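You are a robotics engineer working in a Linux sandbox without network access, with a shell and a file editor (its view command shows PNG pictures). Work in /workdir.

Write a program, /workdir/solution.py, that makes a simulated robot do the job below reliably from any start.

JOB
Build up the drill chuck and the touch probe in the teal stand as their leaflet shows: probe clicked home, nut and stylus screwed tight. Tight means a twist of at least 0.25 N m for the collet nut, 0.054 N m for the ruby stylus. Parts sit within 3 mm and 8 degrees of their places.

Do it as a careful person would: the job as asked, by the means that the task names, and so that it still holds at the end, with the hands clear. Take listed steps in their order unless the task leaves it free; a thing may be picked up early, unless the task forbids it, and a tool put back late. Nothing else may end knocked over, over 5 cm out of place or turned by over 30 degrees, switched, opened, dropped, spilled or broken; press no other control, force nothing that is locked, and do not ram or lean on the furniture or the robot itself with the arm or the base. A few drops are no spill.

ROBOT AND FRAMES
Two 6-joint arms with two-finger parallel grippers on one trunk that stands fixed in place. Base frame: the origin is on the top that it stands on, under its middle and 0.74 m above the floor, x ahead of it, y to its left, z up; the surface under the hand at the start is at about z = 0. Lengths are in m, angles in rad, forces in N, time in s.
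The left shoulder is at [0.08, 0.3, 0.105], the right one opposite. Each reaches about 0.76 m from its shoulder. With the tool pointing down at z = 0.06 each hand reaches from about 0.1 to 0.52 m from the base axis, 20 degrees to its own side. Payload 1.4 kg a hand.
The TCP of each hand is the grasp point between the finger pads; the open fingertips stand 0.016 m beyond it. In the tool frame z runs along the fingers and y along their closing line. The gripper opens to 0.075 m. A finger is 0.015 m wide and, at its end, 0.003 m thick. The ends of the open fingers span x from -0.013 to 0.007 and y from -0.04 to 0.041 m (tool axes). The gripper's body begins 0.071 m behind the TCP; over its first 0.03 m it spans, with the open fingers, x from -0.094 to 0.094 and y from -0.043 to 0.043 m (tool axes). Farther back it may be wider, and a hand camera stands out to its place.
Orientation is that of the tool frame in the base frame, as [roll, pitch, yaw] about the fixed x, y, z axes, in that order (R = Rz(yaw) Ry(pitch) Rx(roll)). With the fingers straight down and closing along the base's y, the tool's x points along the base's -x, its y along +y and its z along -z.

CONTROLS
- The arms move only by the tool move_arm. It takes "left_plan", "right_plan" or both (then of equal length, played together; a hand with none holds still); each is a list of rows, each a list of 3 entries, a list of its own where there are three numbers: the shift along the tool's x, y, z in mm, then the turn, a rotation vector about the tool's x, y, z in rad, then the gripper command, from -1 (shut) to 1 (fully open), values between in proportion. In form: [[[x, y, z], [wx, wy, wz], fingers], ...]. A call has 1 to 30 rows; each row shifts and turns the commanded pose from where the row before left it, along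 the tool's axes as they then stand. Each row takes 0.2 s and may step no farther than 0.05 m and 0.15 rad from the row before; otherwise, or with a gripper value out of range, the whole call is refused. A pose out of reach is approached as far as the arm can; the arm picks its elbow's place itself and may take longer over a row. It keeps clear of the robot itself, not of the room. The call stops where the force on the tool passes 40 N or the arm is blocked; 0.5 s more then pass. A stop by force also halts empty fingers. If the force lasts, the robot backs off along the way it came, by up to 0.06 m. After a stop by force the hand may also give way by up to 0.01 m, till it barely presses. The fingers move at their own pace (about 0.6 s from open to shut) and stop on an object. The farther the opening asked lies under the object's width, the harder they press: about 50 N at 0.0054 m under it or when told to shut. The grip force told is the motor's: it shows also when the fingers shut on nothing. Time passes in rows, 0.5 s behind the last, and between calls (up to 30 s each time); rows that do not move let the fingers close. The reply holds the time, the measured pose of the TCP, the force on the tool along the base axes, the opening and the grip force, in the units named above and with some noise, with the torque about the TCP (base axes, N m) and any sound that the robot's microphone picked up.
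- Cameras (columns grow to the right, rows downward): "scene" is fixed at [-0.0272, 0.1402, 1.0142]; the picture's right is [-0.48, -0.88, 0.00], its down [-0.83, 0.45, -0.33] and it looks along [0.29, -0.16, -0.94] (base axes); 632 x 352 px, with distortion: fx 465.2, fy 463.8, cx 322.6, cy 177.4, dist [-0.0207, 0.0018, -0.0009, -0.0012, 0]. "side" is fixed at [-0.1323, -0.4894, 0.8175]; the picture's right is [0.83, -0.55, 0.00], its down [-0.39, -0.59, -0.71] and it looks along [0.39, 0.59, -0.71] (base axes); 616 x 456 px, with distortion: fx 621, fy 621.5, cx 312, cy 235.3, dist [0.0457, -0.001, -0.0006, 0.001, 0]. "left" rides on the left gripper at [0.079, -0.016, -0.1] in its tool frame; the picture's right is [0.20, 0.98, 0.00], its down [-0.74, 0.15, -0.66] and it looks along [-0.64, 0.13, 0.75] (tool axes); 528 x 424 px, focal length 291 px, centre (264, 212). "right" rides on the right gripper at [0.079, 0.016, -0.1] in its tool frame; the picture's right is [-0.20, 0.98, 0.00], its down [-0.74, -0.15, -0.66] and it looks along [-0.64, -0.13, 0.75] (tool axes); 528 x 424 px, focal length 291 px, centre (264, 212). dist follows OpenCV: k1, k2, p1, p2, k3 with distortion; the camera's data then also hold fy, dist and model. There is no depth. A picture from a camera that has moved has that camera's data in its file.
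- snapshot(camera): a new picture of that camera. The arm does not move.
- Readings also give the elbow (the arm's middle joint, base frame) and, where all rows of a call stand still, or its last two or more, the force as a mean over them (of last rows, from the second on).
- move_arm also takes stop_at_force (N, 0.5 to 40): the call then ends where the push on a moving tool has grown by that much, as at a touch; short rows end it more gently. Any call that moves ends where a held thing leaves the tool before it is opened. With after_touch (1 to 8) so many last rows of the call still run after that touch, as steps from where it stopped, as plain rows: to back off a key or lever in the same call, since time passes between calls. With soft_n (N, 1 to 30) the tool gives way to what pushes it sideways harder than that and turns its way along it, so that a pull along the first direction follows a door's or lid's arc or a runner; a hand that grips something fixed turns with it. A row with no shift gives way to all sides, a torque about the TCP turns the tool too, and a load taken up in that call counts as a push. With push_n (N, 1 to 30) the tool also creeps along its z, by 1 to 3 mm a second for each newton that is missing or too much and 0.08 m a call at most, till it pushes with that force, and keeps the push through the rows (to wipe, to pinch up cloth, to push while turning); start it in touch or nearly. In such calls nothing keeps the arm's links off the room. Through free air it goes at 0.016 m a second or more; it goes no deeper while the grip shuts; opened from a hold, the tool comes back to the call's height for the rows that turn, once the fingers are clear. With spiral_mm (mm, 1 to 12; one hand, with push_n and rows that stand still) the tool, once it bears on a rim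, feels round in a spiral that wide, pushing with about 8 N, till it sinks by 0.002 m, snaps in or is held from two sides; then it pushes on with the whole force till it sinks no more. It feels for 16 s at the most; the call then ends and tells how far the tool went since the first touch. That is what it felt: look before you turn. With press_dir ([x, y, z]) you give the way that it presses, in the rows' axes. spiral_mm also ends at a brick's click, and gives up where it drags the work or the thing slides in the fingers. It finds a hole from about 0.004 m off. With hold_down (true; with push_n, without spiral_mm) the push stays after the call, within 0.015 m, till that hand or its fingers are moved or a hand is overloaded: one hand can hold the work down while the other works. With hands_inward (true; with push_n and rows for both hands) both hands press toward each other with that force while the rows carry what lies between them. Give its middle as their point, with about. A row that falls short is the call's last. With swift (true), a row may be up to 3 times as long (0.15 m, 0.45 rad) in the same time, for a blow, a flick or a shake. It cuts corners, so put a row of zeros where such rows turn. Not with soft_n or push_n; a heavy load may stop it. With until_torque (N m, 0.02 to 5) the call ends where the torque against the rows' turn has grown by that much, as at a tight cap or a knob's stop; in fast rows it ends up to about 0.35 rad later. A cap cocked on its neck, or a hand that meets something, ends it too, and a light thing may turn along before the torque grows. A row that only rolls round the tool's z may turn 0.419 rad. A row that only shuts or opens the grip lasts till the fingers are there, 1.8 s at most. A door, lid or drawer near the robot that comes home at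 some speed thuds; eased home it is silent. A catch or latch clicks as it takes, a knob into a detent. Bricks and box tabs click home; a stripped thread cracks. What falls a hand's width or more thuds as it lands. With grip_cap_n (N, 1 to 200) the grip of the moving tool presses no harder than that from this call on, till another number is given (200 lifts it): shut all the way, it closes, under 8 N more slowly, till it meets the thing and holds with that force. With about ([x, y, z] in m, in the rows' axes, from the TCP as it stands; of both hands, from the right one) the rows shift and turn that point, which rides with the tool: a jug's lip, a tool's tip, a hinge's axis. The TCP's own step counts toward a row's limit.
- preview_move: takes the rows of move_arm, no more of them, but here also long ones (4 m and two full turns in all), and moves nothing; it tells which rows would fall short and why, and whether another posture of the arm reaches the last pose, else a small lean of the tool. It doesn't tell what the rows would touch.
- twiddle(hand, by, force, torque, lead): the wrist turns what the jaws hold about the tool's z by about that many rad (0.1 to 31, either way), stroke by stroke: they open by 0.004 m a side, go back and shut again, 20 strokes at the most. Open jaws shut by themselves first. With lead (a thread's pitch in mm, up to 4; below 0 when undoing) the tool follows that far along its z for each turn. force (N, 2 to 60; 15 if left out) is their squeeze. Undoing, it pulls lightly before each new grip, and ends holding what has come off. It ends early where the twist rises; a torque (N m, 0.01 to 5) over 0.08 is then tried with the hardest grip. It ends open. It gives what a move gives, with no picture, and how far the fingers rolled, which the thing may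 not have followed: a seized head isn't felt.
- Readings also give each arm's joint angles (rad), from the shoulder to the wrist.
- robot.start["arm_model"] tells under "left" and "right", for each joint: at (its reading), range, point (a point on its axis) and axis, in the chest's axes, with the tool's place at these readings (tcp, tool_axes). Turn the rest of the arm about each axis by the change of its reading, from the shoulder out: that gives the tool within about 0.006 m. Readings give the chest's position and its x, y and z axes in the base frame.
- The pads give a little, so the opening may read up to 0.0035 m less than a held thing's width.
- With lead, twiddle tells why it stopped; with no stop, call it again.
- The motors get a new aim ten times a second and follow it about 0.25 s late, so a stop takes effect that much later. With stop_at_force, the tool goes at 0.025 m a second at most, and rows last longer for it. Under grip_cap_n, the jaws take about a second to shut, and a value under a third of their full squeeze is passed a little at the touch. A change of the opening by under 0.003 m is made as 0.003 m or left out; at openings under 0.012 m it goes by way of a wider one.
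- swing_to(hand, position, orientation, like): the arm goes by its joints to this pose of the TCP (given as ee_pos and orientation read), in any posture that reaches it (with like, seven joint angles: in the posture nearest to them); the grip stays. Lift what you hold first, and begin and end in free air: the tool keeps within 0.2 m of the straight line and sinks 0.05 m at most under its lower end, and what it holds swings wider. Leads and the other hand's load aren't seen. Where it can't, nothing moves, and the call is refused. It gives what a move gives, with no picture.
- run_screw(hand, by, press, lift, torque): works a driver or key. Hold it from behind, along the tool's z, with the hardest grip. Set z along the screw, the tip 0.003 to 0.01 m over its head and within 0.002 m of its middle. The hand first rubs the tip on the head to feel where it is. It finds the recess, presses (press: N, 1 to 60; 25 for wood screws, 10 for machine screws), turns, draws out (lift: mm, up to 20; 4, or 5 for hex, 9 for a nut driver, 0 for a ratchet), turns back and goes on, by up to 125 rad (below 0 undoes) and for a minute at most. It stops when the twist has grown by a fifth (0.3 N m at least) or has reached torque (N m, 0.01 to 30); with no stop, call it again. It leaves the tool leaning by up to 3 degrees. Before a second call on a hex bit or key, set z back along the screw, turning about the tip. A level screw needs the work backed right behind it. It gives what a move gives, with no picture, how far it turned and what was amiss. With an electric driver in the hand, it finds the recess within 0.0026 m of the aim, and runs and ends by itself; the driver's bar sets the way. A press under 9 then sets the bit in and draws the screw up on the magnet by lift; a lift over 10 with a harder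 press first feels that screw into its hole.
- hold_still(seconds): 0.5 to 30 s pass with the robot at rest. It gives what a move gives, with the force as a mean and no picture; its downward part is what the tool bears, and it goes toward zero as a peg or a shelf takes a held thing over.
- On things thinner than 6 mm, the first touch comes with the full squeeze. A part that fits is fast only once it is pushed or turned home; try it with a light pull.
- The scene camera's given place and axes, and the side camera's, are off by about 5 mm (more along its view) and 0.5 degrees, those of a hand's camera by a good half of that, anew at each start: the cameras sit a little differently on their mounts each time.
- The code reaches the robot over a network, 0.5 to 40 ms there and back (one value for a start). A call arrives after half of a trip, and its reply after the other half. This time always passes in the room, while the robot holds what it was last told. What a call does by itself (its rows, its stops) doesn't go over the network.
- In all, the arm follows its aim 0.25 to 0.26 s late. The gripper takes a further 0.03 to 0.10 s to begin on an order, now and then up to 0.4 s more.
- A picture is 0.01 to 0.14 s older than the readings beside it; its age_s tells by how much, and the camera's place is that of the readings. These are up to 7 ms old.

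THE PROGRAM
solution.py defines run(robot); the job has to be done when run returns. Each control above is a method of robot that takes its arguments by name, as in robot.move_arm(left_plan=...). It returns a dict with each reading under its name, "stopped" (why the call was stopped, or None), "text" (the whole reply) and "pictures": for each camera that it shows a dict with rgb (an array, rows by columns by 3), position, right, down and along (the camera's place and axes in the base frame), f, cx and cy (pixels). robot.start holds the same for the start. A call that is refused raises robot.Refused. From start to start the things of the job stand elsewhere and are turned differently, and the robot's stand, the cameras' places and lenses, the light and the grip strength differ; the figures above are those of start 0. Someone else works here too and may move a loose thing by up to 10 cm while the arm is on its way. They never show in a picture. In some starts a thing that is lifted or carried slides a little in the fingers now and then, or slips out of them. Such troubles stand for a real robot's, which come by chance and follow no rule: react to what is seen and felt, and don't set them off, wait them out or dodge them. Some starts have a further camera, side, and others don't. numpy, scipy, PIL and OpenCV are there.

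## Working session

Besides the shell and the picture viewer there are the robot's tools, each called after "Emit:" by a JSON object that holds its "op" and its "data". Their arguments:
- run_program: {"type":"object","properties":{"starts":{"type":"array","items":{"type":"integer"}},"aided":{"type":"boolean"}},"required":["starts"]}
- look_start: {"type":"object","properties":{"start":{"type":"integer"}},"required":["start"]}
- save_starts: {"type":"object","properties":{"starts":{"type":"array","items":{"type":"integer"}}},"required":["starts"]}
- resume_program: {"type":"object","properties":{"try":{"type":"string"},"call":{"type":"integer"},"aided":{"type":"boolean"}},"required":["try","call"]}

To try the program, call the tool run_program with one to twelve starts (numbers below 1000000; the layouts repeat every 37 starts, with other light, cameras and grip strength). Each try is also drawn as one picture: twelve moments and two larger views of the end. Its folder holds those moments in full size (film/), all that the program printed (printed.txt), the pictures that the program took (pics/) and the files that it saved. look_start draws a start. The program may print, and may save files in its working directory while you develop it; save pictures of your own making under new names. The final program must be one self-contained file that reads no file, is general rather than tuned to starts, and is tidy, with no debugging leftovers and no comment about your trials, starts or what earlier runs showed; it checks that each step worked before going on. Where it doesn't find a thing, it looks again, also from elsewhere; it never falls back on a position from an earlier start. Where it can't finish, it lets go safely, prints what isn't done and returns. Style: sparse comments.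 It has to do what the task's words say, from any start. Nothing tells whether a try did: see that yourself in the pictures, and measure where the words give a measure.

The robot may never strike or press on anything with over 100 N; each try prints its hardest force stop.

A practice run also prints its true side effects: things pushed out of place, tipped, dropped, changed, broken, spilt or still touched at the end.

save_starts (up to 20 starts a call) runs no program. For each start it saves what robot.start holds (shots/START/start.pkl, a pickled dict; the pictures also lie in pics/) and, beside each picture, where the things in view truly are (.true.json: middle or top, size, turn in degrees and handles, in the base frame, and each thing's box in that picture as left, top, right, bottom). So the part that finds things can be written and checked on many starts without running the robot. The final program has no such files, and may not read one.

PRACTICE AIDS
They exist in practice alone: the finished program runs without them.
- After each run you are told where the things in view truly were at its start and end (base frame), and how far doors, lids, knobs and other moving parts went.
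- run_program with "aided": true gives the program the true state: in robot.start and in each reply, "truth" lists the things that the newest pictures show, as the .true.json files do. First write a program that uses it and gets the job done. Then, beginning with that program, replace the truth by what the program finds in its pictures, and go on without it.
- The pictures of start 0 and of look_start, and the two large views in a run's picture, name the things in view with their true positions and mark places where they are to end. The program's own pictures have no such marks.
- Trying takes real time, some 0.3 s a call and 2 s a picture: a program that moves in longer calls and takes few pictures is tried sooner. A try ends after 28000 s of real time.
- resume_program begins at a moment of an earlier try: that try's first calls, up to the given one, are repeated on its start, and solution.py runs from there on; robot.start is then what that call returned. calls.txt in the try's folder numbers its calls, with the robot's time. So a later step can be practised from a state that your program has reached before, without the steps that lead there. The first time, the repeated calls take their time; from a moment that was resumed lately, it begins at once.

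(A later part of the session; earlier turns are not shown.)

```bash
cd /workdir && cat src/a_geom.py src/b_model.py
```

```text
"""Builds up the drill chuck and the touch probe in the teal stand.

Everything is reckoned in the frame of the teal stand (origin under its middle, DRILL socket at +y).
The hand cameras measure the stands' edges, which calibrates the arms and places each picture.
"""
import cv2
import numpy as np
from numpy.linalg import inv, norm
from scipy.spatial.transform import Rotation

PI = np.pi
MM = 0.001
X, Y, Z = np.eye(3)


class Trouble(Exception):
    """A step went wrong; looking again and another go may mend it."""


# ---------------------------------------------------------------- geometry

def unit(v):
    return v / np.maximum(norm(v, axis=-1, keepdims=True), 1e-12)


def pose(shift=(0, 0, 0), turn=(0, 0, 0)):
    shift, turn = np.broadcast_arrays(np.asarray(shift, float), np.asarray(turn, float))
    T = np.zeros(shift.shape[:-1] + (4, 4))
    T[..., :3, :3] = Rotation.from_rotvec(turn.reshape(-1, 3).copy()).as_matrix().reshape(shift.shape + (3,))
    T[..., :3, 3] = shift
    T[..., 3, 3] = 1
    return T


def spin(axis, angle):
    return pose(turn=np.asarray(angle, float)[..., None] * axis)


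def frame(origin, z, x=(1, 0.013, 0.007)):
    z = unit(np.asarray(z, float))
    y = unit(np.cross(z, x))
    T = np.zeros(np.broadcast_shapes(np.shape(origin), y.shape)[:-1] + (4, 4))
    T[..., :3, 0], T[..., :3, 1], T[..., :3, 2], T[..., :3, 3] = np.cross(y, z), y, z, origin
    T[..., 3, 3] = 1
    return T


def carry(T, points):
    return points @ T[..., :3, :3].swapaxes(-1, -2) + T[..., None, :3, 3]


def rotvec(T):
    return Rotation.from_matrix(T[..., :3, :3].reshape(-1, 3, 3)).as_rotvec().reshape(T.shape[:-2] + (3,))


def gap(A, B):
    """Shift and turn, in world axes, that lead from pose A to pose B."""
    return np.concatenate([B[..., :3, 3] - A[..., :3, 3], rotvec(B @ inv(A))], -1)


def nudge(T, step):
    out = pose(turn=step[..., 3:]) @ T
    out[..., :3, 3] = T[..., :3, 3] + step[..., :3]
    return out


def glide(A, B, n):
    return nudge(A, np.linspace(0, 1, n + 1)[1:, None] * gap(A, B))


def tilt(T):
    return np.arccos(np.clip(T[..., 2, 2], -1, 1))


def ramp(value, low, high):
    return np.clip((value - low) / (high - low), 0, 1)


def grid(*axes):
    return np.stack(np.meshgrid(*axes, indexing="ij"), -1).reshape(-1, len(axes))


# ---------------------------------------------------------------- the arm's build

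JOINT_AT = np.array([[0, 0, 0], [20, 0, 0], [0, 0, 264], [245, 0, 60], [0, 0, -74], [0, 0, 0]]) * MM
JOINT_AXIS = np.array([Z, Y, Y, Y, X, Z])
LOW = np.array([-2.5, -1.5, -1.25, -3.07, -1.5, -2.03])
HIGH = np.array([2.5, 2.02, 1.45, -0.07, 1.5, 2.03])
FLANGE = pose([-0.044, 0, -0.1663], PI * Y)
LINK_MASS = [(1, 1.47, (0, 0, 0.13)), (2, 0.98, (0.12, 0, 0.054)), (3, 0.47, (0, 0, -0.058)), (5, 0.7, (0, 0, -0.07))]
FULL_OPEN = 0.075


def chain(q):
    """Frames of the six links and of the tool, from the shoulder."""
    steps = pose(JOINT_AT, q[..., None] * JOINT_AXIS)
    frames = [steps[..., 0, :, :]]
    for j in range(1, 6):
        frames.append(frames[-1] @ steps[..., j, :, :])
    return frames + [frames[-1] @ FLANGE]


def joints_for(T):
    """Joint angles for tool poses given from the shoulder; NaN where out of reach."""
    H = T @ inv(FLANGE)
    x, y, z = np.moveaxis(H[..., :3, 3], -1, 0)
    heading = np.arctan2(y, x)
    M = spin(Z, -heading) @ H
    pitch = np.arctan2(M[..., 0, 2], M[..., 2, 2])
    u, v = np.hypot(x, y) - 0.02 + 0.074 * np.sin(pitch), z + 0.074 * np.cos(pitch)
    upper, fore = 0.264, np.hypot(0.245, 0.06)
    with np.errstate(invalid="ignore"):
        bend = np.arccos((u * u + v * v - upper ** 2 - fore ** 2) / (2 * upper * fore))
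    shoulder = np.arctan2(u, v) - np.arctan2(fore * np.sin(bend), upper + fore * np.cos(bend))
    elbow = bend + np.arctan2(0.06, 0.245) - PI / 2
    wrist = (pitch - shoulder - elbow + 1.5 * PI) % (2 * PI) - 1.5 * PI
    return np.stack([heading, shoulder, elbow, wrist, -np.arcsin(np.clip(M[..., 1, 2], -1, 1)),
                     np.arctan2(M[..., 1, 0], M[..., 1, 1])], -1)


def outreach(q):
    """How far the wrist stands ahead of the first joint's axis."""
    upper, fore, hand = np.moveaxis(np.cumsum(q[..., 1:4], -1), -1, 0)
    return 0.02 + 0.264 * np.sin(upper) + 0.245 * np.cos(fore) + 0.06 * np.sin(fore) - 0.074 * np.sin(hand)


def jacobian(frames):
    axes = np.stack([F[..., :3, :3] @ axis for F, axis in zip(frames, JOINT_AXIS)], -2)
    levers = np.stack([frames[-1][..., :3, 3] - F[..., :3, 3] for F in frames[:6]], -2)
    return np.concatenate([np.cross(axes, levers), axes], -1).swapaxes(-1, -2)


def nimbleness(q):
    """Near zero where the arm is close to a posture that it can't be steered in."""
    return np.linalg.svd(jacobian(chain(q)), compute_uv=False)[..., -1]


def slack(q):
    return np.nan_to_num(np.minimum(q - LOW, HIGH - q).min(-1), nan=-1)


def weight_torque(frames, weights):
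    torque = np.zeros(frames[0].shape[:-2] + (6,))
    for link, mass, centre in weights:
        at = carry(frames[link], np.array([centre]))[..., 0, :]
        for j in range(1, min(link, 5) + 1):
            lever = np.cross(at - frames[j][..., :3, 3], -9.81 * mass * Z)
            torque[..., j] += (lever * (frames[j][..., :3, :3] @ JOINT_AXIS[j])).sum(-1)
    return torque


def beads(a, b, n):
    return np.linspace(a, b, n) * MM


def finger_balls():
    """Balls (x, y, z, radius) that fill a finger whose pad lies in the plane y = 0."""
    rows = []
    for z, back, front, thick, n in [(14, -4, 5, 4, 4), (10, -9, 5, 5, 4), (5, -14, 5, 7, 4), (-1, -19, 4, 9, 4),
                                     (-8, -24, 4, 11, 4), (-17, -30, 3, 14, 4), (-28, -38, 1, 18, 4),
                                     (-41, -52, -1, 23, 4), (-57, -80, -4, 31, 6)]:
        rows.append(beads([back, thick / 2, z, thick / 2], [front, thick / 2, z, thick / 2], n))
    return np.vstack(rows)


FINGER = finger_balls()
PALM = np.vstack([beads([x, -34, z, 15], [x, 34, z, 15], 5) for x, z in ((-82, -74), (-58, -74), (-34, -77), (-12, -80))]
                 + [beads([-44, 0, -100, 30], [-44, 0, -166, 32], 4), beads([-80, 0, -95, 20], [-80, 0, -105, 20], 1)])
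LINK_BALLS = {0: beads([0, 0, -35, 44], [10, 0, 0, 56], 2), 1: beads([0, 0, 50, 42], [0, 0, 264, 52], 6),
              2: beads([20, 0, 55, 48], [245, 0, 60, 42], 7),
              3: np.vstack([beads([60, 0, -74, 42], [45, 0, -25, 38], 2)])}


def hand_balls(opening, side):
    finger = FINGER + [0, opening / 2, 0, 0]
    camera = np.vstack([beads([-10, 0, -120, 9], [66, -15 * side, -114, 9], 7), beads([84, -17 * side, -108, 21], 0, 1)])
    return np.vstack([finger, finger * [1, -1, 1, 1], PALM, camera])


def moved_balls(T, balls):
    centres = carry(T, balls[:, :3])
    return np.concatenate([centres, np.broadcast_to(balls[:, 3:], centres.shape[:-1] + (1,))], -1)


# ---------------------------------------------------------------- the things

def line(a, b, n):
    """Edge samples: rows of place and direction."""
    a, b = np.array(a, float), np.array(b, float)
    return np.hstack([a + (b - a) * ((np.arange(n) + 0.5) / n)[:, None], np.tile(unit(b - a), (n, 1))])


def circle(x, y, z, r, n):
    a = (np.arange(n) + 0.5) * 2 * PI / n
    return np.column_stack([x + r * np.cos(a), y + r * np.sin(a), z + 0 * a, -np.sin(a), np.cos(a), 0 * a])


def outline(corners, pitch):
    corners = np.array(corners, float)
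    return np.vstack([line(a, b, max(3, int(norm(b - a) / pitch))) for a, b in zip(corners, np.roll(corners, -1, 0))])


def placed(T, edges):
    return np.hstack([carry(T, edges[:, :3]), edges[:, 3:] @ T[:3, :3].T])


class Solid:
    """Boxes (low corner, high corner) and upright cones (x, y, z0, z1, r0, r1) at a pose T."""

    def __init__(self, boxes=(), cones=(), T=None, edges=None, dark=False):
        self.dark = dark
        self.boxes = np.reshape(boxes, (-1, 2, 3)) * MM
        self.cones = np.reshape(cones, (-1, 6)) * MM
        self.T = np.eye(4) if T is None else T
        self.own_edges = None if edges is None else edges * [MM, MM, MM, 1, 1, 1]
        corners = [self.boxes.reshape(-1, 3)]
        for x, y, z0, z1, r0, r1 in self.cones:
            r = max(r0, r1)
            corners.append([[x - r, y - r, z0], [x + r, y + r, z1]])
        corners = np.vstack(corners)
        self.bounds = corners.min(0), corners.max(0)

    def edges(self, eye):
        return self.own_edges

    def distance(self, points, near=0.08):
        p = carry(inv(self.T), points)
        low, high = self.bounds
        out = norm(np.maximum(np.abs(p - (low + high) / 2) - (high - low) / 2, 0), axis=-1)
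        close = out < near
        p, best = p[close], np.inf
        for low, high in self.boxes:
            d = np.abs(p - (low + high) / 2) - (high - low) / 2
            best = np.minimum(best, norm(np.maximum(d, 0), axis=-1) + np.minimum(d.max(-1), 0))
        for x, y, z0, z1, r0, r1 in self.cones:
            side = np.hypot(p[:, 0] - x, p[:, 1] - y) - np.interp(p[:, 2], [z0, z1], [r0, r1])
            end = np.maximum(z0 - p[:, 2], p[:, 2] - z1)
            best = np.minimum(best, np.hypot(np.maximum(side, 0), np.maximum(end, 0)) + np.minimum(np.maximum(side, end), 0))
        out[close] = best
        return out

    def hides(self, points, eye, skin=3e-4):
        back = inv(self.T)
        p = carry(back, points)
        d = carry(back, eye[None]) - p
        d = np.where(np.abs(d) < 1e-9, 1e-9, d)

        def crosses(low, high):
            a, b = (low - p) / d, (high - p) / d
            return np.maximum(np.minimum(a, b).max(1), 0) < np.minimum(np.maximum(a, b).min(1), 1)

        close = crosses(*self.bounds)
        p, d = p[close], d[close]
        hit = np.zeros(len(p), bool)
        for low, high in self.boxes if len(p) else ():
            hit |= crosses(low + skin, high - skin)
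        for x, y, z0, z1, r0, r1 in self.cones if len(p) else ():
            a, b = (z0 + skin - p[:, 2]) / d[:, 2], (z1 - skin - p[:, 2]) / d[:, 2]
            t0, t1 = np.maximum(np.minimum(a, b), 0), np.minimum(np.maximum(a, b), 1)
            slope = (r1 - r0) / (z1 - z0)
            u, v, r, dr = p[:, 0] - x, p[:, 1] - y, r0 - skin + slope * (p[:, 2] - z0), slope * d[:, 2]
            A, B, C = d[:, 0] ** 2 + d[:, 1] ** 2 - dr * dr, u * d[:, 0] + v * d[:, 1] - r * dr, u * u + v * v - r * r
            t = np.array([t0, t1, np.clip(-B / np.maximum(A, 1e-12), t0, t1)])
            hit |= (t0 < t1) & (((A * t + 2 * B) * t + C).min(0) < 0)
        close[close] = hit
        return close


SOCKET_Y, SOCKET_TOP, KEY_HEIGHT = 0.0472, 0.080, 0.010
PLATE = np.array([5.2, -180.8, 90, 55, 19.7])


def make_stands():
    """The teal stand with the grey stand and the plate that are screwed down beside it."""
    edges, boxes, cones = [], [], []

    def block(x, y, dx, dy, z0, z1, pitch=7):
        corners = [(x - dx, y - dy), (x + dx, y - dy), (x + dx, y + dy), (x - dx, y + dy)]
        boxes.append([(*corners[0], z0), (*corners[2], z1)])
        edges.append(outline([(*c, z1) for c in corners], pitch))
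        edges.append(outline([(*c, z0) for c in corners], 2 * pitch))
        edges.extend(line((*c, z0), (*c, z1), 8) for c in corners if z1 - z0 > 30)

    def ring(x, y, z0, z1, bore):
        cones.append((x, y, z0, z1, 24, 24))
        edges.extend([circle(x, y, z1, 24, 24), circle(x, y, z0, 24, 24), circle(x, y, z1, bore, 20)])

    block(0, 0, 32, 80, 7, 72)
    block(0, 0, 41.2, 94.5, 0, 7, 9)
    block(10, 175.8, 75, 30.2, 4.5, 71.7)
    block(10, 175.8, 88, 36, 0, 4.5, 11)
    block(*PLATE[:4], 0, PLATE[4])
    for k in (-1, 1):
        y = k * SOCKET_Y / MM
        ring(0, y, 72, 80, 16)
        ring(10 + k * 42.2, 175.8, 71.7, 78, 16.5)
        boxes.extend([(-8, y + j - 5.5, 79), (8, y + j + 5.5, 90)] for j in (-21.5, 21.5))
        edges.append(outline([(-32, y + a, 44.3 + b) for a, b in ((-22.2, -8.4), (22.2, -8.4), (22.2, 8.4), (-22.2, 8.4))], 6))
    edges.extend([circle(-58, -150.7, PLATE[4], 11.4, 12), circle(66.5, -180.8, PLATE[4], 10.5, 12)])
    return Solid(boxes, cones, edges=np.vstack(edges))


def make_relief():
    """The stands' heights on a millimetre grid, drawn a little narrow."""
    stands, relief = make_stands(), np.zeros((800, 800))
    for (x0, y0, _), (x1, y1, z) in sorted(np.rint(stands.boxes / MM).astype(int), key=lambda box: box[1, 2]):
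        relief[402 + x0:399 + x1, 402 + y0:399 + y1] = z * MM
    for x, y, _, z, r, _ in stands.cones / MM:
        relief = np.maximum(relief, z * MM * (np.hypot(*np.ogrid[-400 - x:400 - x, -400 - y:400 - y])[:800, :800] < r - 2))
    return relief


RELIEF = make_relief()


def ground(points):
    i = np.rint(points[..., :2] / MM + 400).astype(int).clip(0, 799)
    return RELIEF[i[..., 0], i[..., 1]]


STEEL, DARK, BLUE, GOLD, RUBY = range(5)
HOLDER = [(-68.4, 3, STEEL), (-66.5, 4.7, STEEL), (-62.4, 4.7, STEEL), (-61, 3, STEEL), (-48.3, 3, STEEL), (-48.3, 8.7, STEEL),
          (0, 15.9, DARK), (0, 23, DARK), (7.3, 23, DARK), (11, 19.3, DARK), (15, 23, DARK), (20, 23, DARK)]
# Turned profiles as (z, radius, material up to the next point), the bore at the top, the mass, and the tilts it can rest at.
PROFILES = {
    "shank": (HOLDER + [(20, 20, BLUE), (36, 20, BLUE)], 10, 0.45, (76, 84, 91, 180)),
    "probe": ([(-12, 10, STEEL), (0, 10, STEEL), (0, 20, STEEL), (8.5, 20, DARK), (18, 20, BLUE), (34.5, 20, BLUE),
               (45, 10.8, BLUE)], 3, 0.2, (90, 0, 180)),
    "chuck": (HOLDER + [(20, 15.5, STEEL), (37, 15.5, STEEL), (50, 15.8, STEEL)], 12.3, 0.48, (76, 84, 91, 180)),
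    "nut": ([(0, 20.5, DARK), (16.3, 20.5, DARK), (23, 17, DARK)], 8.2, 0.15, (0, 90, 180)),
    "collet": ([(0, 9, GOLD), (25, 12.2, GOLD), (32, 12.2, GOLD)], 6.5, 0.05, (0, 84, 180)),
    "drill": ([(0, 6, STEEL), (50, 6, DARK), (92, 6, DARK), (96, 0.5, DARK)], 0, 0.05, (90, 0)),
    "stylus": ([(-6, 2, STEEL), (0, 2, STEEL), (0, 7, STEEL), (12, 7, STEEL), (12, 2, STEEL), (51.5, 2, RUBY),
                (53, 3.5, RUBY), (55, 4, RUBY), (57, 3.5, RUBY), (59, 1, RUBY)], 0, 0.01, (93,)),
}
FOOT_BORES = {"nut": 0.016, "collet": 0.0065}
MARK_AT = {"shank": 0.028, "probe": 0.026, "chuck": 0.01, "nut": 0.011, "collet": 0.016, "drill": 0.07, "stylus": 0.055}
ORDER = "chuck", "shank", "collet", "drill", "nut", "probe", "stylus"
SEEK_ORDER = "shank", "chuck", "probe", "nut", "collet", "drill", "stylus"
PUT_TILTS = {"shank": [86], "probe": [90], "chuck": [89], "nut": [0, 90], "collet": [0, 84], "drill": [90], "stylus": [93]}
PLATE_HOLES = {"drill": (-0.058, -0.2105, 0.004), "stylus": (0.004, -0.2105, 0.0197)}


class Part(Solid):
    def __init__(self, name):
        rows, bore, self.mass, rests = PROFILES[name]
        super().__init__(cones=[(0, 0, a[0], b[0], a[1], b[1]) for a, b in zip(rows, rows[1:]) if b[0] > a[0]], dark=True)
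        self.name, self.bore, self.rests = name, bore * MM, np.radians(rests)
        self.put_tilts = np.radians(PUT_TILTS[name])
        self.z, self.r = np.array(rows)[:, :2].T * MM
        self.material = np.array(rows)[:, 2].astype(int)
        self.middle, self.mark = (self.z[0] + self.z[-1]) / 2, MARK_AT[name]
        z = np.linspace(self.z[0], self.z[-1], 100)[1:-1]
        self.centre = np.array([np.average(z, weights=self.radius(z) ** 2) * Z])
        self.balls = np.vstack([[(0, 0, z, r) for z, r in zip(np.linspace(z0, z1, n), np.linspace(r0, r1, n))]
                                for _, _, z0, z1, r0, r1 in self.cones for n in [int((z1 - z0) / 0.008) + 2]])
        self.skin = np.vstack([circle(0, 0, z, r, 10)[:, :3] for _, _, z, r in self.balls])
        self.own = self.material_at(np.array([[1, 0, self.mark]]))[0]
        self.spots, self.spot_material, self.area = map(np.array, zip(*map(self.aspect, np.linspace(0, PI, 13))))
        self.T, self.turned = None, 0.0

    def radius(self, z):
        return np.interp(z, self.z + 1e-9 * np.arange(len(self.z)), self.r, left=-1, right=-1)

    def aspect(self, angle):
        """Spots on the part as seen from this angle off its axis (every third lies just beside it), their materials, the area."""
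        size = np.hypot(self.z[-1] - self.middle, self.r.max()) + 0.006
        across = np.linspace(-1, 1, 61)
        rays = grid(size * across, (self.r.max() + 0.006) * across[::2], size * across[::-1])
        rays = (carry(spin(Y, angle), rays) + self.middle * Z).reshape(-1, len(across), 3)
        inside = np.hypot(rays[..., 0], rays[..., 1]) < self.radius(rays[..., 2])
        hit, depth = inside.any(1), self.distance(rays)
        beside = np.abs(depth.min(1) - 0.004) < 0.0015
        on, off, share = rays[hit, inside[hit].argmax(1)], rays[beside, depth[beside].argmin(1)], np.arange(48) * 0.618034 % 1
        weights = np.cumsum(np.bincount(self.material_at(on))[self.material_at(on)] ** -0.7)
        spots = on[np.searchsorted(weights, share * weights[-1])]
        spots[::3] = off[(share[::3] * len(off)).astype(int)]
        return spots, self.material_at(spots), hit.mean()

    def material_at(self, points):
        material = self.material[np.searchsorted(self.z, points[:, 2]).clip(1, len(self.z) - 1) - 1]
        return np.where(norm(points[:, :2], axis=1) < self.bore * (points[:, 2] > self.z[-1] - 0.004), DARK, material)

    def at_rest(self, x, y, heading, lean):
        """Poses with the most telling spot over (x, y), lowered till they touch the bench or the stands."""
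        T = spin(Z, heading) @ spin(Y, lean) @ spin(Z, PI / 10)
        T[..., 0, 3], T[..., 1, 3] = x - self.mark * T[..., 0, 2], y - self.mark * T[..., 1, 2]
        skin = carry(T, self.skin)
        T[..., 2, 3] = (ground(skin) - skin[..., 2]).max(-1)
        return T

    def edges(self, eye):
        """Creases, and the outline as seen from eye (in the part's frame)."""
        rings = [(z, r) for z, r in zip(self.z, self.r) if r > 0.005] + [(self.z[-1], self.bore)] * (self.bore > 0)
        rings += [(0, FOOT_BORES[self.name])] if self.name in FOOT_BORES else []
        edges = [circle(0, 0, z, r, int(12 + r / 0.0012)) for z, r in rings]
        if self.own == RUBY:
            edges.append(placed(frame(self.mark * Z, eye - self.mark * Z), circle(0, 0, 0, self.radius(self.mark), 14)))
        for _, _, z0, z1, r0, r1 in self.cones:
            c = (r0 + (r1 - r0) * (eye[2] - z0) / (z1 - z0)) / max(np.hypot(eye[0], eye[1]), 1e-6)
            for a in np.arctan2(eye[1], eye[0]) + np.arccos(c) * np.array([-1, 1]) if abs(c) < 1 else ():
                way = np.array([np.cos(a), np.sin(a), 0])
                edges.append(line(r0 * way + z0 * Z, r1 * way + z1 * Z, int((z1 - z0) / 0.0025) + 1))
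        return np.vstack(edges)
```

```bash
cd /workdir && cat src/d_arm.py src/e_cell.py
```

```text
# ---------------------------------------------------------------- one arm

# What sets the true arm apart from its readings, each with its usual value and its doubt.
USUAL, DOUBT = np.array(
    [(0, 0.015)] * 3 + [(0, 0.065), (0, 0.04), (0, 0.05)]  # joint zeros
    + [(0.004, 0.015), (0, 0.006), (0, 0.004), (0, 0.007), (-0.016, 0.01), (0, 0.001)]  # shift and turn of the whole reach
    + [(0.0009, 0.0004), (0.002, 0.0012), (0.007, 0.003), (0.009, 0.004)]  # flex per N m
    + [(0.0015, 0.002), (0.002, 0.0015), (-0.002, 0.001), (-0.001, 0.001)]  # play
    + [(0, 0.003)] * 3 + [(0, 0.005)] * 3  # the camera's mount
    + [(0, 0.006), (0, 0.006), (0, 0.006)]).T  # the shoulder's place and heading
STIFFNESS = np.array([80, 80, 80, 10, 10, 10])
PICTURE_SCATTER = np.diag([4e-4] * 3 + [1.5e-3] * 3) ** 2


def step_sizes(path, shift, turn, joint_turn):
    """The steps of a path in joint space, as multiples of the largest ones allowed."""
    T = chain(path)[-1]
    steps = gap(T[:-1], T[1:])
    return np.maximum.reduce([norm(steps[:, :3], axis=1) / shift, norm(steps[:, 3:], axis=1) / turn,
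                              np.abs(np.diff(path, axis=0)).max(1) / joint_turn])


def in_range(path):
    """Whether a path keeps within the joints' range, or no farther beyond it than it begins."""
    return not np.isnan(path).any() and slack(path).min() > min(slack(path[0]), 0) - 0.025


class Arm:
    """Joint angles q are always as read; poses are true ones, after calibration."""

    def __init__(self, cell, name):
        self.cell, self.name = cell, name
        self.side = k = 1 if name == "left" else -1
        self.shoulder = pose([0.06, 0.3 * k, 0.105])
        self.mount = frame([0.0787, -0.0163 * k, -0.1002], [-0.6429, 0.1332 * k, 0.7543], [0.2028 * k, 0.9792, 0])
        self.errors, self.doubt = USUAL.copy(), np.diag(DOUBT ** 2)
        self.sights = []
        self.bias = np.eye(4)
        self.q, self.play = None, np.zeros(6)
        self.load, self.load_pose, self.grasp, self.bearing = None, None, None, 1.0
        self.push = np.zeros(6)
        self.fingers = 1.0
        self.unsent = np.zeros(3)

    def read(self, reply):
        T = pose(reply[self.name + "_ee_pos"], Rotation.from_euler("xyz", reply[self.name + "_orientation"]).as_rotvec())
        q = joints_for(inv(self.shoulder) @ T)
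        if self.q is None:
            self.aim = self.command = q
        else:
            self.play = np.clip(self.play + (q - self.q) / 0.002, -1, 1)
        self.q = q
        self.opening = reply[self.name + "_opening"]
        self.force = np.array(reply[self.name + "_contact_force"])
        self.torque = np.array(reply[self.name + "_wrist_torque"])

    def strain(self, q):
        """How far each of the first twenty errors puts the joints off their readings."""
        frames, eye = chain(np.nan_to_num(q, nan=0.5)), np.eye(6)
        torque = weight_torque(frames, LINK_MASS) - 0.4 * self.effort(frames)
        J = jacobian(frames)
        reach = np.tile(eye, q.shape[:-1] + (1, 1))
        reach[..., :3, 3:] = np.cross(frames[-1][..., None, :3, 3], np.eye(3))
        reach = J.swapaxes(-1, -2) @ np.linalg.solve(J @ J.swapaxes(-1, -2) + 1e-4 * eye, reach)
        return np.concatenate([0 * J + eye, reach, (eye * torque[..., None])[..., 1:5],
                               (eye * np.tanh(10 * torque[..., None]))[..., [1, 4]], (0 * J + eye * self.play)[..., [0, 5]]], -1)

    def root(self, errors):
        return self.cell.robot_pose @ self.shoulder @ pose([*errors[26:28], 0], errors[28] * Z)

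    def lens(self, errors=None):
        return nudge(self.mount, (self.errors if errors is None else errors)[20:26])

    def camera_model(self, q, strain, errors):
        return self.root(errors) @ chain(q + strain @ errors[:20])[-1] @ self.lens(errors)

    def camera_slopes(self, q, strain):
        T = self.camera_model(q, strain, self.errors)
        return T, np.stack([gap(T, self.camera_model(q, strain, self.errors + e)) for e in 1e-5 * np.eye(len(DOUBT))], -1) / 1e-5

    def calibrate(self):
        q, strain, seen, information = map(np.array, zip(*self.sights))
        weight = information @ inv(np.eye(6) + PICTURE_SCATTER @ information)
        for _ in range(2):
            T, J = self.camera_slopes(q, strain)
            miss = gap(T, seen)
            w = weight
            for _ in range(3):
                self.doubt = inv(np.einsum("nia,nij,njb->ab", J, w, J, optimize=True) + np.diag(DOUBT ** -2))
                step = self.doubt @ (np.einsum("nia,nij,nj->a", J, w, miss, optimize=True) + (USUAL - self.errors) / DOUBT ** 2)
                rest = miss - J @ step
                w = weight / (1 + np.einsum("ni,nij,nj->n", rest, weight, rest) / 25)[:, None, None]
            self.errors = self.errors + step

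    def frames(self, q):
        root = self.bias @ self.root(self.errors)
        return [root @ F for F in chain(q + self.strain(q) @ self.errors[:20])]

    @property
    def tool(self):
        return self.frames(self.q)[-1]

    def solve(self, T, roughly=False):
        T = inv(self.bias @ self.root(self.errors)) @ T
        shifted = inv(pose(self.errors[6:9], self.errors[9:12])) @ T
        q = joints_for(shifted) - self.errors[:6]
        for _ in range(0 if roughly else 3):
            known = np.nan_to_num(q, nan=0.5)
            shifted = nudge(shifted, gap(chain(known + self.strain(known) @ self.errors[:20])[-1], T))
            q = joints_for(shifted) - self.errors[:6] + 0 * q
        return q

    def balls(self, q, opening=None):
        """The balls of the links, and those of the hand."""
        frames = self.frames(q)
        links = np.concatenate([moved_balls(frames[j], b) for j, b in LINK_BALLS.items()], -2)
        return links, moved_balls(frames[-1], hand_balls(self.opening if opening is None else opening, self.side))

    def effort(self, frames):
        """The joint torques that bear the load and make the push."""
        push = (self.push.reshape(2, 3) @ self.cell.robot_pose[:3, :3]).ravel()
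        weights = [(6, self.bearing * self.load.mass, carry(self.load_pose, self.load.centre)[0])] if self.load else []
        return push @ jacobian(frames) - weight_torque(frames, weights)

    def row(self, A, B):
        """The row from one commanded pose to the next. Shifts are taken in tenths of a mm, so the rest is carried on."""
        wanted = B[:3, 3] - A[:3, 3] + self.unsent
        shift = (wanted @ A[:3, :3] / MM).round(1)
        self.unsent = wanted - A[:3, :3] @ shift * MM
        return [shift.tolist(), rotvec(inv(A) @ B).tolist(), float(self.fingers)]

    def follow(self, path, **options):
        """Plays a list of joint aims, a row each. Returns why it stopped short, or None."""
        self.aim = path[-1]
        path = np.vstack([self.command, np.clip(path + self.effort(chain(np.array(path))) / STIFFNESS, LOW - 0.02, HIGH + 0.02)])
        pieces = step_sizes(path, 0.04, 0.12, 0.16).astype(int) + 1
        path = np.vstack([np.linspace(a, b, n + 1)[1:] for a, b, n in zip(path, path[1:], pieces)])
        for i in range(0, len(path), 30):
            commands = np.vstack([self.command, path[i:i + 30]])
            T = chain(commands)[-1]
            self.command = commands[-1]
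            reply = self.cell.ask("move_arm", **{self.name + "_plan": list(map(self.row, T, T[1:]))}, **options)
            if reply["stopped"] or "out of reach" in reply["text"]:
                self.aim = self.command = self.q
                return reply["stopped"] or "out of reach"
        return None

    def rows_through(self, corners, pace=1.0):
        """Joint aims along straight joint moves from the present aim, easing in and out."""
        corners = np.vstack([self.aim, corners])
        fine = np.vstack([corners[:1]] + [np.linspace(a, b, 21)[1:] for a, b in zip(corners, corners[1:])])
        length = np.r_[0, np.cumsum(step_sizes(fine, 0.03, 0.095, 0.12) / pace + 1e-9)]
        t = np.linspace(0, 1, int(length[-1]) + 2)[1:]
        at = length[-1] * (t - 0.4 * np.sin(2 * PI * t) / (2 * PI))
        return np.column_stack([np.interp(at, length, column) for column in fine.T])

    def through(self, poses, **options):
        """Leads the tool through these poses, a row each; the aim keeps its lead over the readings."""
        q = self.solve(np.concatenate([self.tool[None], poses]))
        if not in_range(q):
            raise Trouble(f"the {self.name} arm can't reach that far")
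        return self.follow(self.aim + q[1:] - q[0], **options)

    def reaches(self, T):
        """Whether the robot's own control, which keeps a margin round its body, lets the tool go straight to T."""
        q = self.solve(np.array([self.tool, T]))
        if not in_range(q):
            return False
        step = inv(chain(self.command)[-1]) @ chain(self.command + q[1] - q[0])[-1]
        row = [(step[:3, 3] / MM).tolist(), rotvec(step).tolist(), float(self.fingers)]
        return "fall short" not in self.cell.ask("preview_move", **{self.name + "_plan": [row]})["text"]

    def move(self, T, speed=0.08, **options):
        step = gap(self.tool, T)
        rows = int(max(norm(step[:3]), 0.15 * norm(step[3:])) / (0.2 * speed)) + 1
        return self.through(glide(self.tool, T, rows), **options)

    def shift(self, by, speed=0.08, **options):
        return self.move(pose(by) @ self.tool, speed, **options)

    def settle(self, T, within=0.0007, tries=8):
        """Leads the aim on until the tool is at T."""
        for _ in range(tries):
            miss = gap(self.tool, T)
            if max(norm(miss[:3]), 0.06 * norm(miss[3:])) < within:
                break
            self.move(T)

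    def grip(self, opening, **options):
        self.fingers = np.clip(2 * opening / FULL_OPEN - 1, -1, 1)
        self.follow([self.aim], **options)

    def relax(self):
        """Takes off whatever the arm presses or bears."""
        self.push, self.bearing = np.zeros(6), 0.0
        self.follow([self.q])

    def resync(self):
        """In free air, a lag beyond the joints' friction means that the command isn't where it is thought to be."""
        lag = self.aim - self.q - 0.003 * self.play
        excess = lag - lag.clip(-0.01, 0.01) * (1 if self.load else 0.7)
        self.aim, self.command = self.aim - excess, self.command - excess


# ---------------------------------------------------------------- the work place

ROOM = 0.36, 0.54
BEYOND_PLATE = [(-90, -410, 0), (75, -272, 36)], [(-110, -800, 0), (90, -410, 75)]
# What the robot's own control keeps the hands out of, going by its readings: boxes round the post and the arms' feet.
BODY = Solid([[(-r, -r, 0), (r, r, z)] for r, z in ((63, 41), (48, 116), (36, 560))]
             + [[(9, y - 112, 0), (111, y + 112, 59)] for y in (-300, 300)])


class Cell:
    """Both arms, what stands round them, and the ways between."""

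    def __init__(self, robot):
        self.robot = robot
        self.random = np.random.default_rng(0)
        self.robot_pose = np.eye(4)
        self.arms = [Arm(self, "left"), Arm(self, "right")]
        self.stands = make_stands()
        self.parts = {name: Part(name) for name in PROFILES}
        self.loose = [self.parts[name] for name in ORDER]
        self.furniture, self.keep_out, self.fixed_cameras = [], [], {}
        self.floor = 0.115
        self.heard = ""
        self.whim, self.handled = 0.0, None
        for arm in self.arms:
            arm.read(robot.start)

    def ask(self, control, **arguments):
        reply = getattr(self.robot, control)(**arguments)
        if "left_ee_pos" in reply:
            self.heard += "".join(line for line in reply["text"].splitlines() if "heard" in line)
            for arm in self.arms:
                arm.read(reply)
            for arm in self.arms:
                if part := arm.load:
                    part.T = arm.tool @ arm.load_pose
                    if arm.opening < arm.grasp.width / 2:
                        arm.load = None
                        for each in self.arms:
                            each.aim = each.command = each.q
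                        raise Trouble(f"the {part.name} slipped out of the fingers")
        return reply

    def other(self, arm):
        return self.arms[arm is self.arms[0]]

    def solids(self, *without):
        return [self.stands] + [p for p in self.parts.values() if p.T is not None and p not in without]

    def room_for(self, balls, without=(), sink=0.0):
        """The least distance of each set of balls from the bench and what stands on it."""
        centres, radii = balls[..., :3], balls[..., 3]
        free = np.minimum.reduce([centres[..., 2] - self.floor + sink, ROOM[0] - centres[..., 0], ROOM[1] - centres[..., 1]])
        for solid in self.solids(*without) + self.furniture + self.keep_out:
            free = np.minimum(free, solid.distance(centres))
        return (free - radii).min(-1)

    def clearance(self, arm, q, opening=None, without=(), alone=False):
        links, hand = arm.balls(q, opening)
        if arm.load and arm.load not in without:
            hand = np.concatenate([hand, moved_balls(arm.frames(q)[-1] @ arm.load_pose, arm.load.balls)], -2)
        moving = np.concatenate([links[..., 5:, :], hand], -2)
        as_read = moved_balls(arm.shoulder @ chain(q)[-1], hand_balls(arm.opening if opening is None else opening, arm.side))
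        free = np.minimum.reduce([self.room_for(moving, (arm.load, *without)), outreach(q) - 0.035,
                                  (BODY.distance(as_read[..., :3]) - as_read[..., 3]).min(-1)])
        other = self.other(arm)
        other_links, other_hand = other.balls(other.q)
        others = other_links[:2] if alone else np.vstack([other_links, other_hand[::3]])
        for a, b in ((hand[..., ::4, :], links[..., :6, :]), (moving[..., ::2, :], others)):
            apart = np.sqrt(np.abs((a[..., :3] ** 2).sum(-1)[..., None] + (b[..., :3] ** 2).sum(-1)[..., None, :]
                                   - 2 * a[..., :3] @ b[..., :3].swapaxes(-1, -2)))
            free = np.minimum(free, (apart - a[..., 3:] - b[..., None, :, 3]).min((-1, -2)) - 0.02)
        return free - (0.02, 0.01, 0.005, 0)[min(len(arm.sights), 3)]

    def travel(self, arm, goal, pace=1.0):
        """Takes an arm to these joint angles. False if there is no free way."""
        for _ in range(3 * (slack(goal) > -0.01)):
            way = Router(self, arm, goal).way()
            if way is None:
                break
            stopped = arm.follow(arm.rows_through(way[1:], pace))
            if not stopped:
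                arm.resync()
                return True
            say('  travel stopped', arm.name, stopped)  #D
            if stopped != "out of reach":
                raise Trouble(f"the {arm.name} arm was stopped on its way: {stopped}")
        return False

    def picture(self, camera, T=None):
        view = View(self.ask("snapshot", camera=camera)["pictures"][camera], camera, T)
        if T is None:
            view.T = self.robot_pose @ view.T
        view.block_out(np.vstack([balls for arm in self.arms for balls in arm.balls(arm.q)]))
        return view

    def look(self, arm, wait=0.5):
        if wait:
            self.ask("hold_still", seconds=wait)
        view = self.picture(arm.name, arm.tool @ arm.lens())
        view.q, view.strain = arm.q, arm.strain(arm.q)
        self.place(arm, view)
        arm.bias = view.T @ inv(arm.camera_model(view.q, view.strain, arm.errors))
        if arm.load:
            arm.load.T = arm.tool @ arm.load_pose
        return view

    def place(self, arm, view):
        """Finds where a hand's picture was taken by the stands' edges in it, which adds to the arm's calibration."""
        expected, J = arm.camera_slopes(view.q, view.strain)
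        spread = J @ arm.doubt @ J.T + PICTURE_SCATTER * (1 + 9 * norm(arm.effort(chain(view.q))))
        distance = np.clip(self.stands.distance(expected[None, :3, 3], 1)[0], 0.08, 0.25)
        doubt = 290 * np.sqrt(np.trace(spread[3:, 3:]) + np.trace(spread[:3, :3]) / distance ** 2)
        solids = self.solids() + self.furniture
        for search in (doubt > 4, 1, 2):
            view.T = expected
            edges = view.edges_of(self.stands, solids)
            if search and len(edges) > 60:
                view.aim_at(edges[::len(edges) // 100 + 1], search * spread, int(np.clip(30 * doubt ** 2, 1000, 25000)), self.random)
            information, fits = place_camera(view, self.stands, solids, expected, spread, (6, 4, 3, 2, 2) if search else (4, 3, 2))
            miss = gap(expected, view.T)
            if fits.sum() > min(20 + 5 * doubt, 120) and fits.mean() > (0.8 if search else 0.7) and miss @ inv(spread) @ miss < 60:
                view.placed = True
                arm.sights.append((view.q, view.strain, view.T, information))
                arm.calibrate()
                return
        view.T = expected

    def viewpoints(self, arm, target, near, far, count, steepest=0.25):
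        """Joint angles from which the hand's camera has the target in its picture, above the fingers."""
        r, n = self.random, 12000
        ways = unit(r.normal(size=(n, 3)))
        ways[:, 2] = np.abs(ways[:, 2])
        cameras = frame(target + ways * r.uniform(near, far, (n, 1)), -ways, r.normal(size=(n, 3)))
        cameras = cameras @ pose(turn=r.uniform([-0.4, -0.35, 0], [-0.2, 0.35, 0], (n, 3)))
        q = arm.solve(cameras[ways[:, 2] > steepest] @ inv(arm.lens()), roughly=True)
        q = q[slack(q) > 0.06]
        q = q[nimbleness(q) > 0.08][:3 * count] if len(q) else q
        return q[self.clearance(arm, q) > 0.025][:count] if len(q) else q

    def sight_of(self, arm, q, points, without=()):
        """Which points the hand's camera would see from q."""
        T = arm.frames(q)[-1] @ arm.lens()
        x, y, depth = carry(inv(T), points).T
        seen = (depth > 0.04) & (np.abs(x) < 0.85 * depth) & (y > -0.68 * depth) & (y < 0.4 * depth)
        seen &= (y < -0.2 * depth) | (np.abs(x) < 0.2 * depth) | (np.abs(x) > 0.55 * depth + y)
        for solid in self.solids(*without) + self.furniture:
            seen[seen] = ~solid.hides(points[seen], T[:3, 3])
        other = self.other(arm)
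        links, hand = other.balls(other.q)
        balls = np.vstack([links, hand[hand[:, 3] > 0.004]])
        rays, to_balls = points[seen] - T[:3, 3], balls[:, :3] - T[:3, 3]
        along = unit(rays) @ to_balls.T
        seen[seen] = ~((along > 0) & (along < norm(rays, axis=1)[:, None])
                       & ((to_balls ** 2).sum(1) - along ** 2 < balls[:, 3] ** 2)).any(1)
        return seen

    def observe(self, arm, points, others=(), near=0.15, steepest=0.1, without=()):
        """A placed picture of these points, from another side than the other views; None if there is none."""
        middle, marks = points.mean(0), self.stands.own_edges[::12, :3]
        q = np.vstack([self.viewpoints(arm, middle - [0, 0, down], a, b, 40, steepest)
                       for down, a, b in ((0, near, 0.25), (0.03, 0.2, 0.33), (0.03, 0.3, 0.5))])
        if not len(q):
            return None
        rays = middle - (arm.frames(q)[-1] @ arm.lens())[:, :3, 3]
        seen = np.array([self.sight_of(arm, one, np.vstack([points, marks]), without) for one in q])
        score = seen[:, :len(points)].mean(1) ** 2 * np.minimum(seen[:, len(points):].sum(1) / 16, 1) ** 2
        score *= (1.2 - np.abs(unit(rays)[:, 2]) ** 2) / (0.1 + norm(rays, axis=1)) / (1 + 0.1 * np.abs(q - arm.q).max(1))
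        for view in others:
            score *= 1.1 - (unit(rays[:, :2]) @ unit((middle - view.eye)[:2])) ** 2
        for i in np.argsort(-score)[:4]:
            if score[i] > 0 and self.travel(arm, q[i]):
                view = self.look(arm)
                if view.placed:
                    return view
        return None


class Router:
    """Finds a free way in joint space."""

    def __init__(self, cell, arm, goal):
        self.cell, self.arm, self.random = cell, arm, cell.random
        self.ends = np.array([arm.q, goal])
        self.end_room = cell.clearance(arm, self.ends) - 0.002

    def advance(self, a, b):
        """As far as the straight move from a to b is free."""
        way = np.linspace(a, b, int(np.abs(b - a).max() / 0.025) + 2)
        for i in range(0, len(way), 16):
            q = way[i:i + 16]
            need = np.minimum(0.016, (self.end_room + 0.025 * np.abs(q[:, None] - self.ends).max(-1)).min(1))
            blocked = self.cell.clearance(self.arm, q) < need
            if blocked.any():
                return way[max(i + blocked.argmax() - 2, 0)]
        return b

    def free(self, a, b):
        return self.advance(a, b) is b

    def grow(self, tree, towards):
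        branch = min(tree, key=lambda branch: norm((branch[-1] - towards) * [2, 2, 1.5, 1, 0.7, 0.7]))
        tree.append(branch + [self.advance(branch[-1], towards)])
        return tree[-1]

    def explore(self):
        """Trees of ways grow from both ends until they meet."""
        start, goal = self.ends
        if self.free(start, goal):
            return [start, goal]
        trees = [[start]], [[goal]]
        for turn in range(240):
            mine, theirs = trees[turn % 2], trees[1 - turn % 2]
            near = mine[self.random.integers(len(mine))][-1] if turn % 4 < 2 else start + self.random.random() * (goal - start)
            vias = np.clip(near + (0.25 + turn / 300) * self.random.normal(size=(8, 6)), LOW + 0.05, HIGH - 0.05)
            branch = self.grow(mine, vias[np.minimum(self.cell.clearance(self.arm, vias), 0.04).argmax()])
            other = self.grow(theirs, branch[-1])
            if other[-1] is branch[-1]:
                rest, way = (branch + other[-2::-1])[::1 - 2 * (turn % 2)], [start]
                while len(rest) > 1:
                    rest = rest[next(i for i in range(len(rest) - 1, 0, -1) if i == 1 or self.free(rest[0], rest[i])):]
                    way.append(rest[0])
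                return way
        return None

    def risk(self, a, b):
        """How long a load is on the way from a to b, weighed by what it would do if it fell."""
        q = np.linspace(*np.broadcast_arrays(a, b), 7)
        T = self.arm.root(self.arm.errors) @ chain(q)[-1]
        steps, (x, y, z) = gap(T[:-1], T[1:]), np.moveaxis((T[:-1] + T[1:])[..., :3, 3] / 2, -1, 0)
        length = np.sqrt((steps ** 2) @ np.repeat([1, 0.1], 3) + 0.01 * (np.diff(q, axis=0) ** 2).sum(-1))
        return (length * (1 + (z / 0.08) ** 2 * (1 + 2 * (ramp(x, 0.04, 0.16) + ramp(-y, 0.12, 0.28) + ramp(-x, 0.14, 0.3))))).sum(0)

    def keep_low(self, way):
        while len(way) < 6:
            i = np.argmax([self.risk(a, b) for a, b in zip(way, way[1:])])
            way.insert(i + 1, (way[i] + way[i + 1]) / 2)
        for size in np.geomspace(0.25, 0.04, 14):
            for i in range(1, len(way) - 1):
                before, after = way[i - 1], way[i + 1]
                towards = before + self.random.random((60, 1)) * (after - before)
                tries = way[i] + 0.7 * self.random.random((60, 1)) ** 2 * (towards - way[i]) + 0.5 * size * self.random.normal(size=(60, 6))
                tries = np.vstack([way[i], tries.clip(LOW + 0.03, HIGH - 0.03)])
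                risk = self.risk(before, tries) + self.risk(tries, after)
                tries = tries[np.argsort(risk)[:(risk < risk[0]).sum()]]
                for q in tries[self.cell.clearance(self.arm, tries) > 0.016][:3] if len(tries) else ():
                    if self.free(before, q) and self.free(q, after):
                        way[i] = q
                        break
        return way

    def way(self):
        way = self.explore()
        if way is None or not self.arm.load:
            return way
        ways = [way] + [self.explore() or way for _ in range(4 * (len(way) > 2))]
        return self.keep_low(min(ways, key=lambda way: sum(map(self.risk, way, way[1:]))))
```

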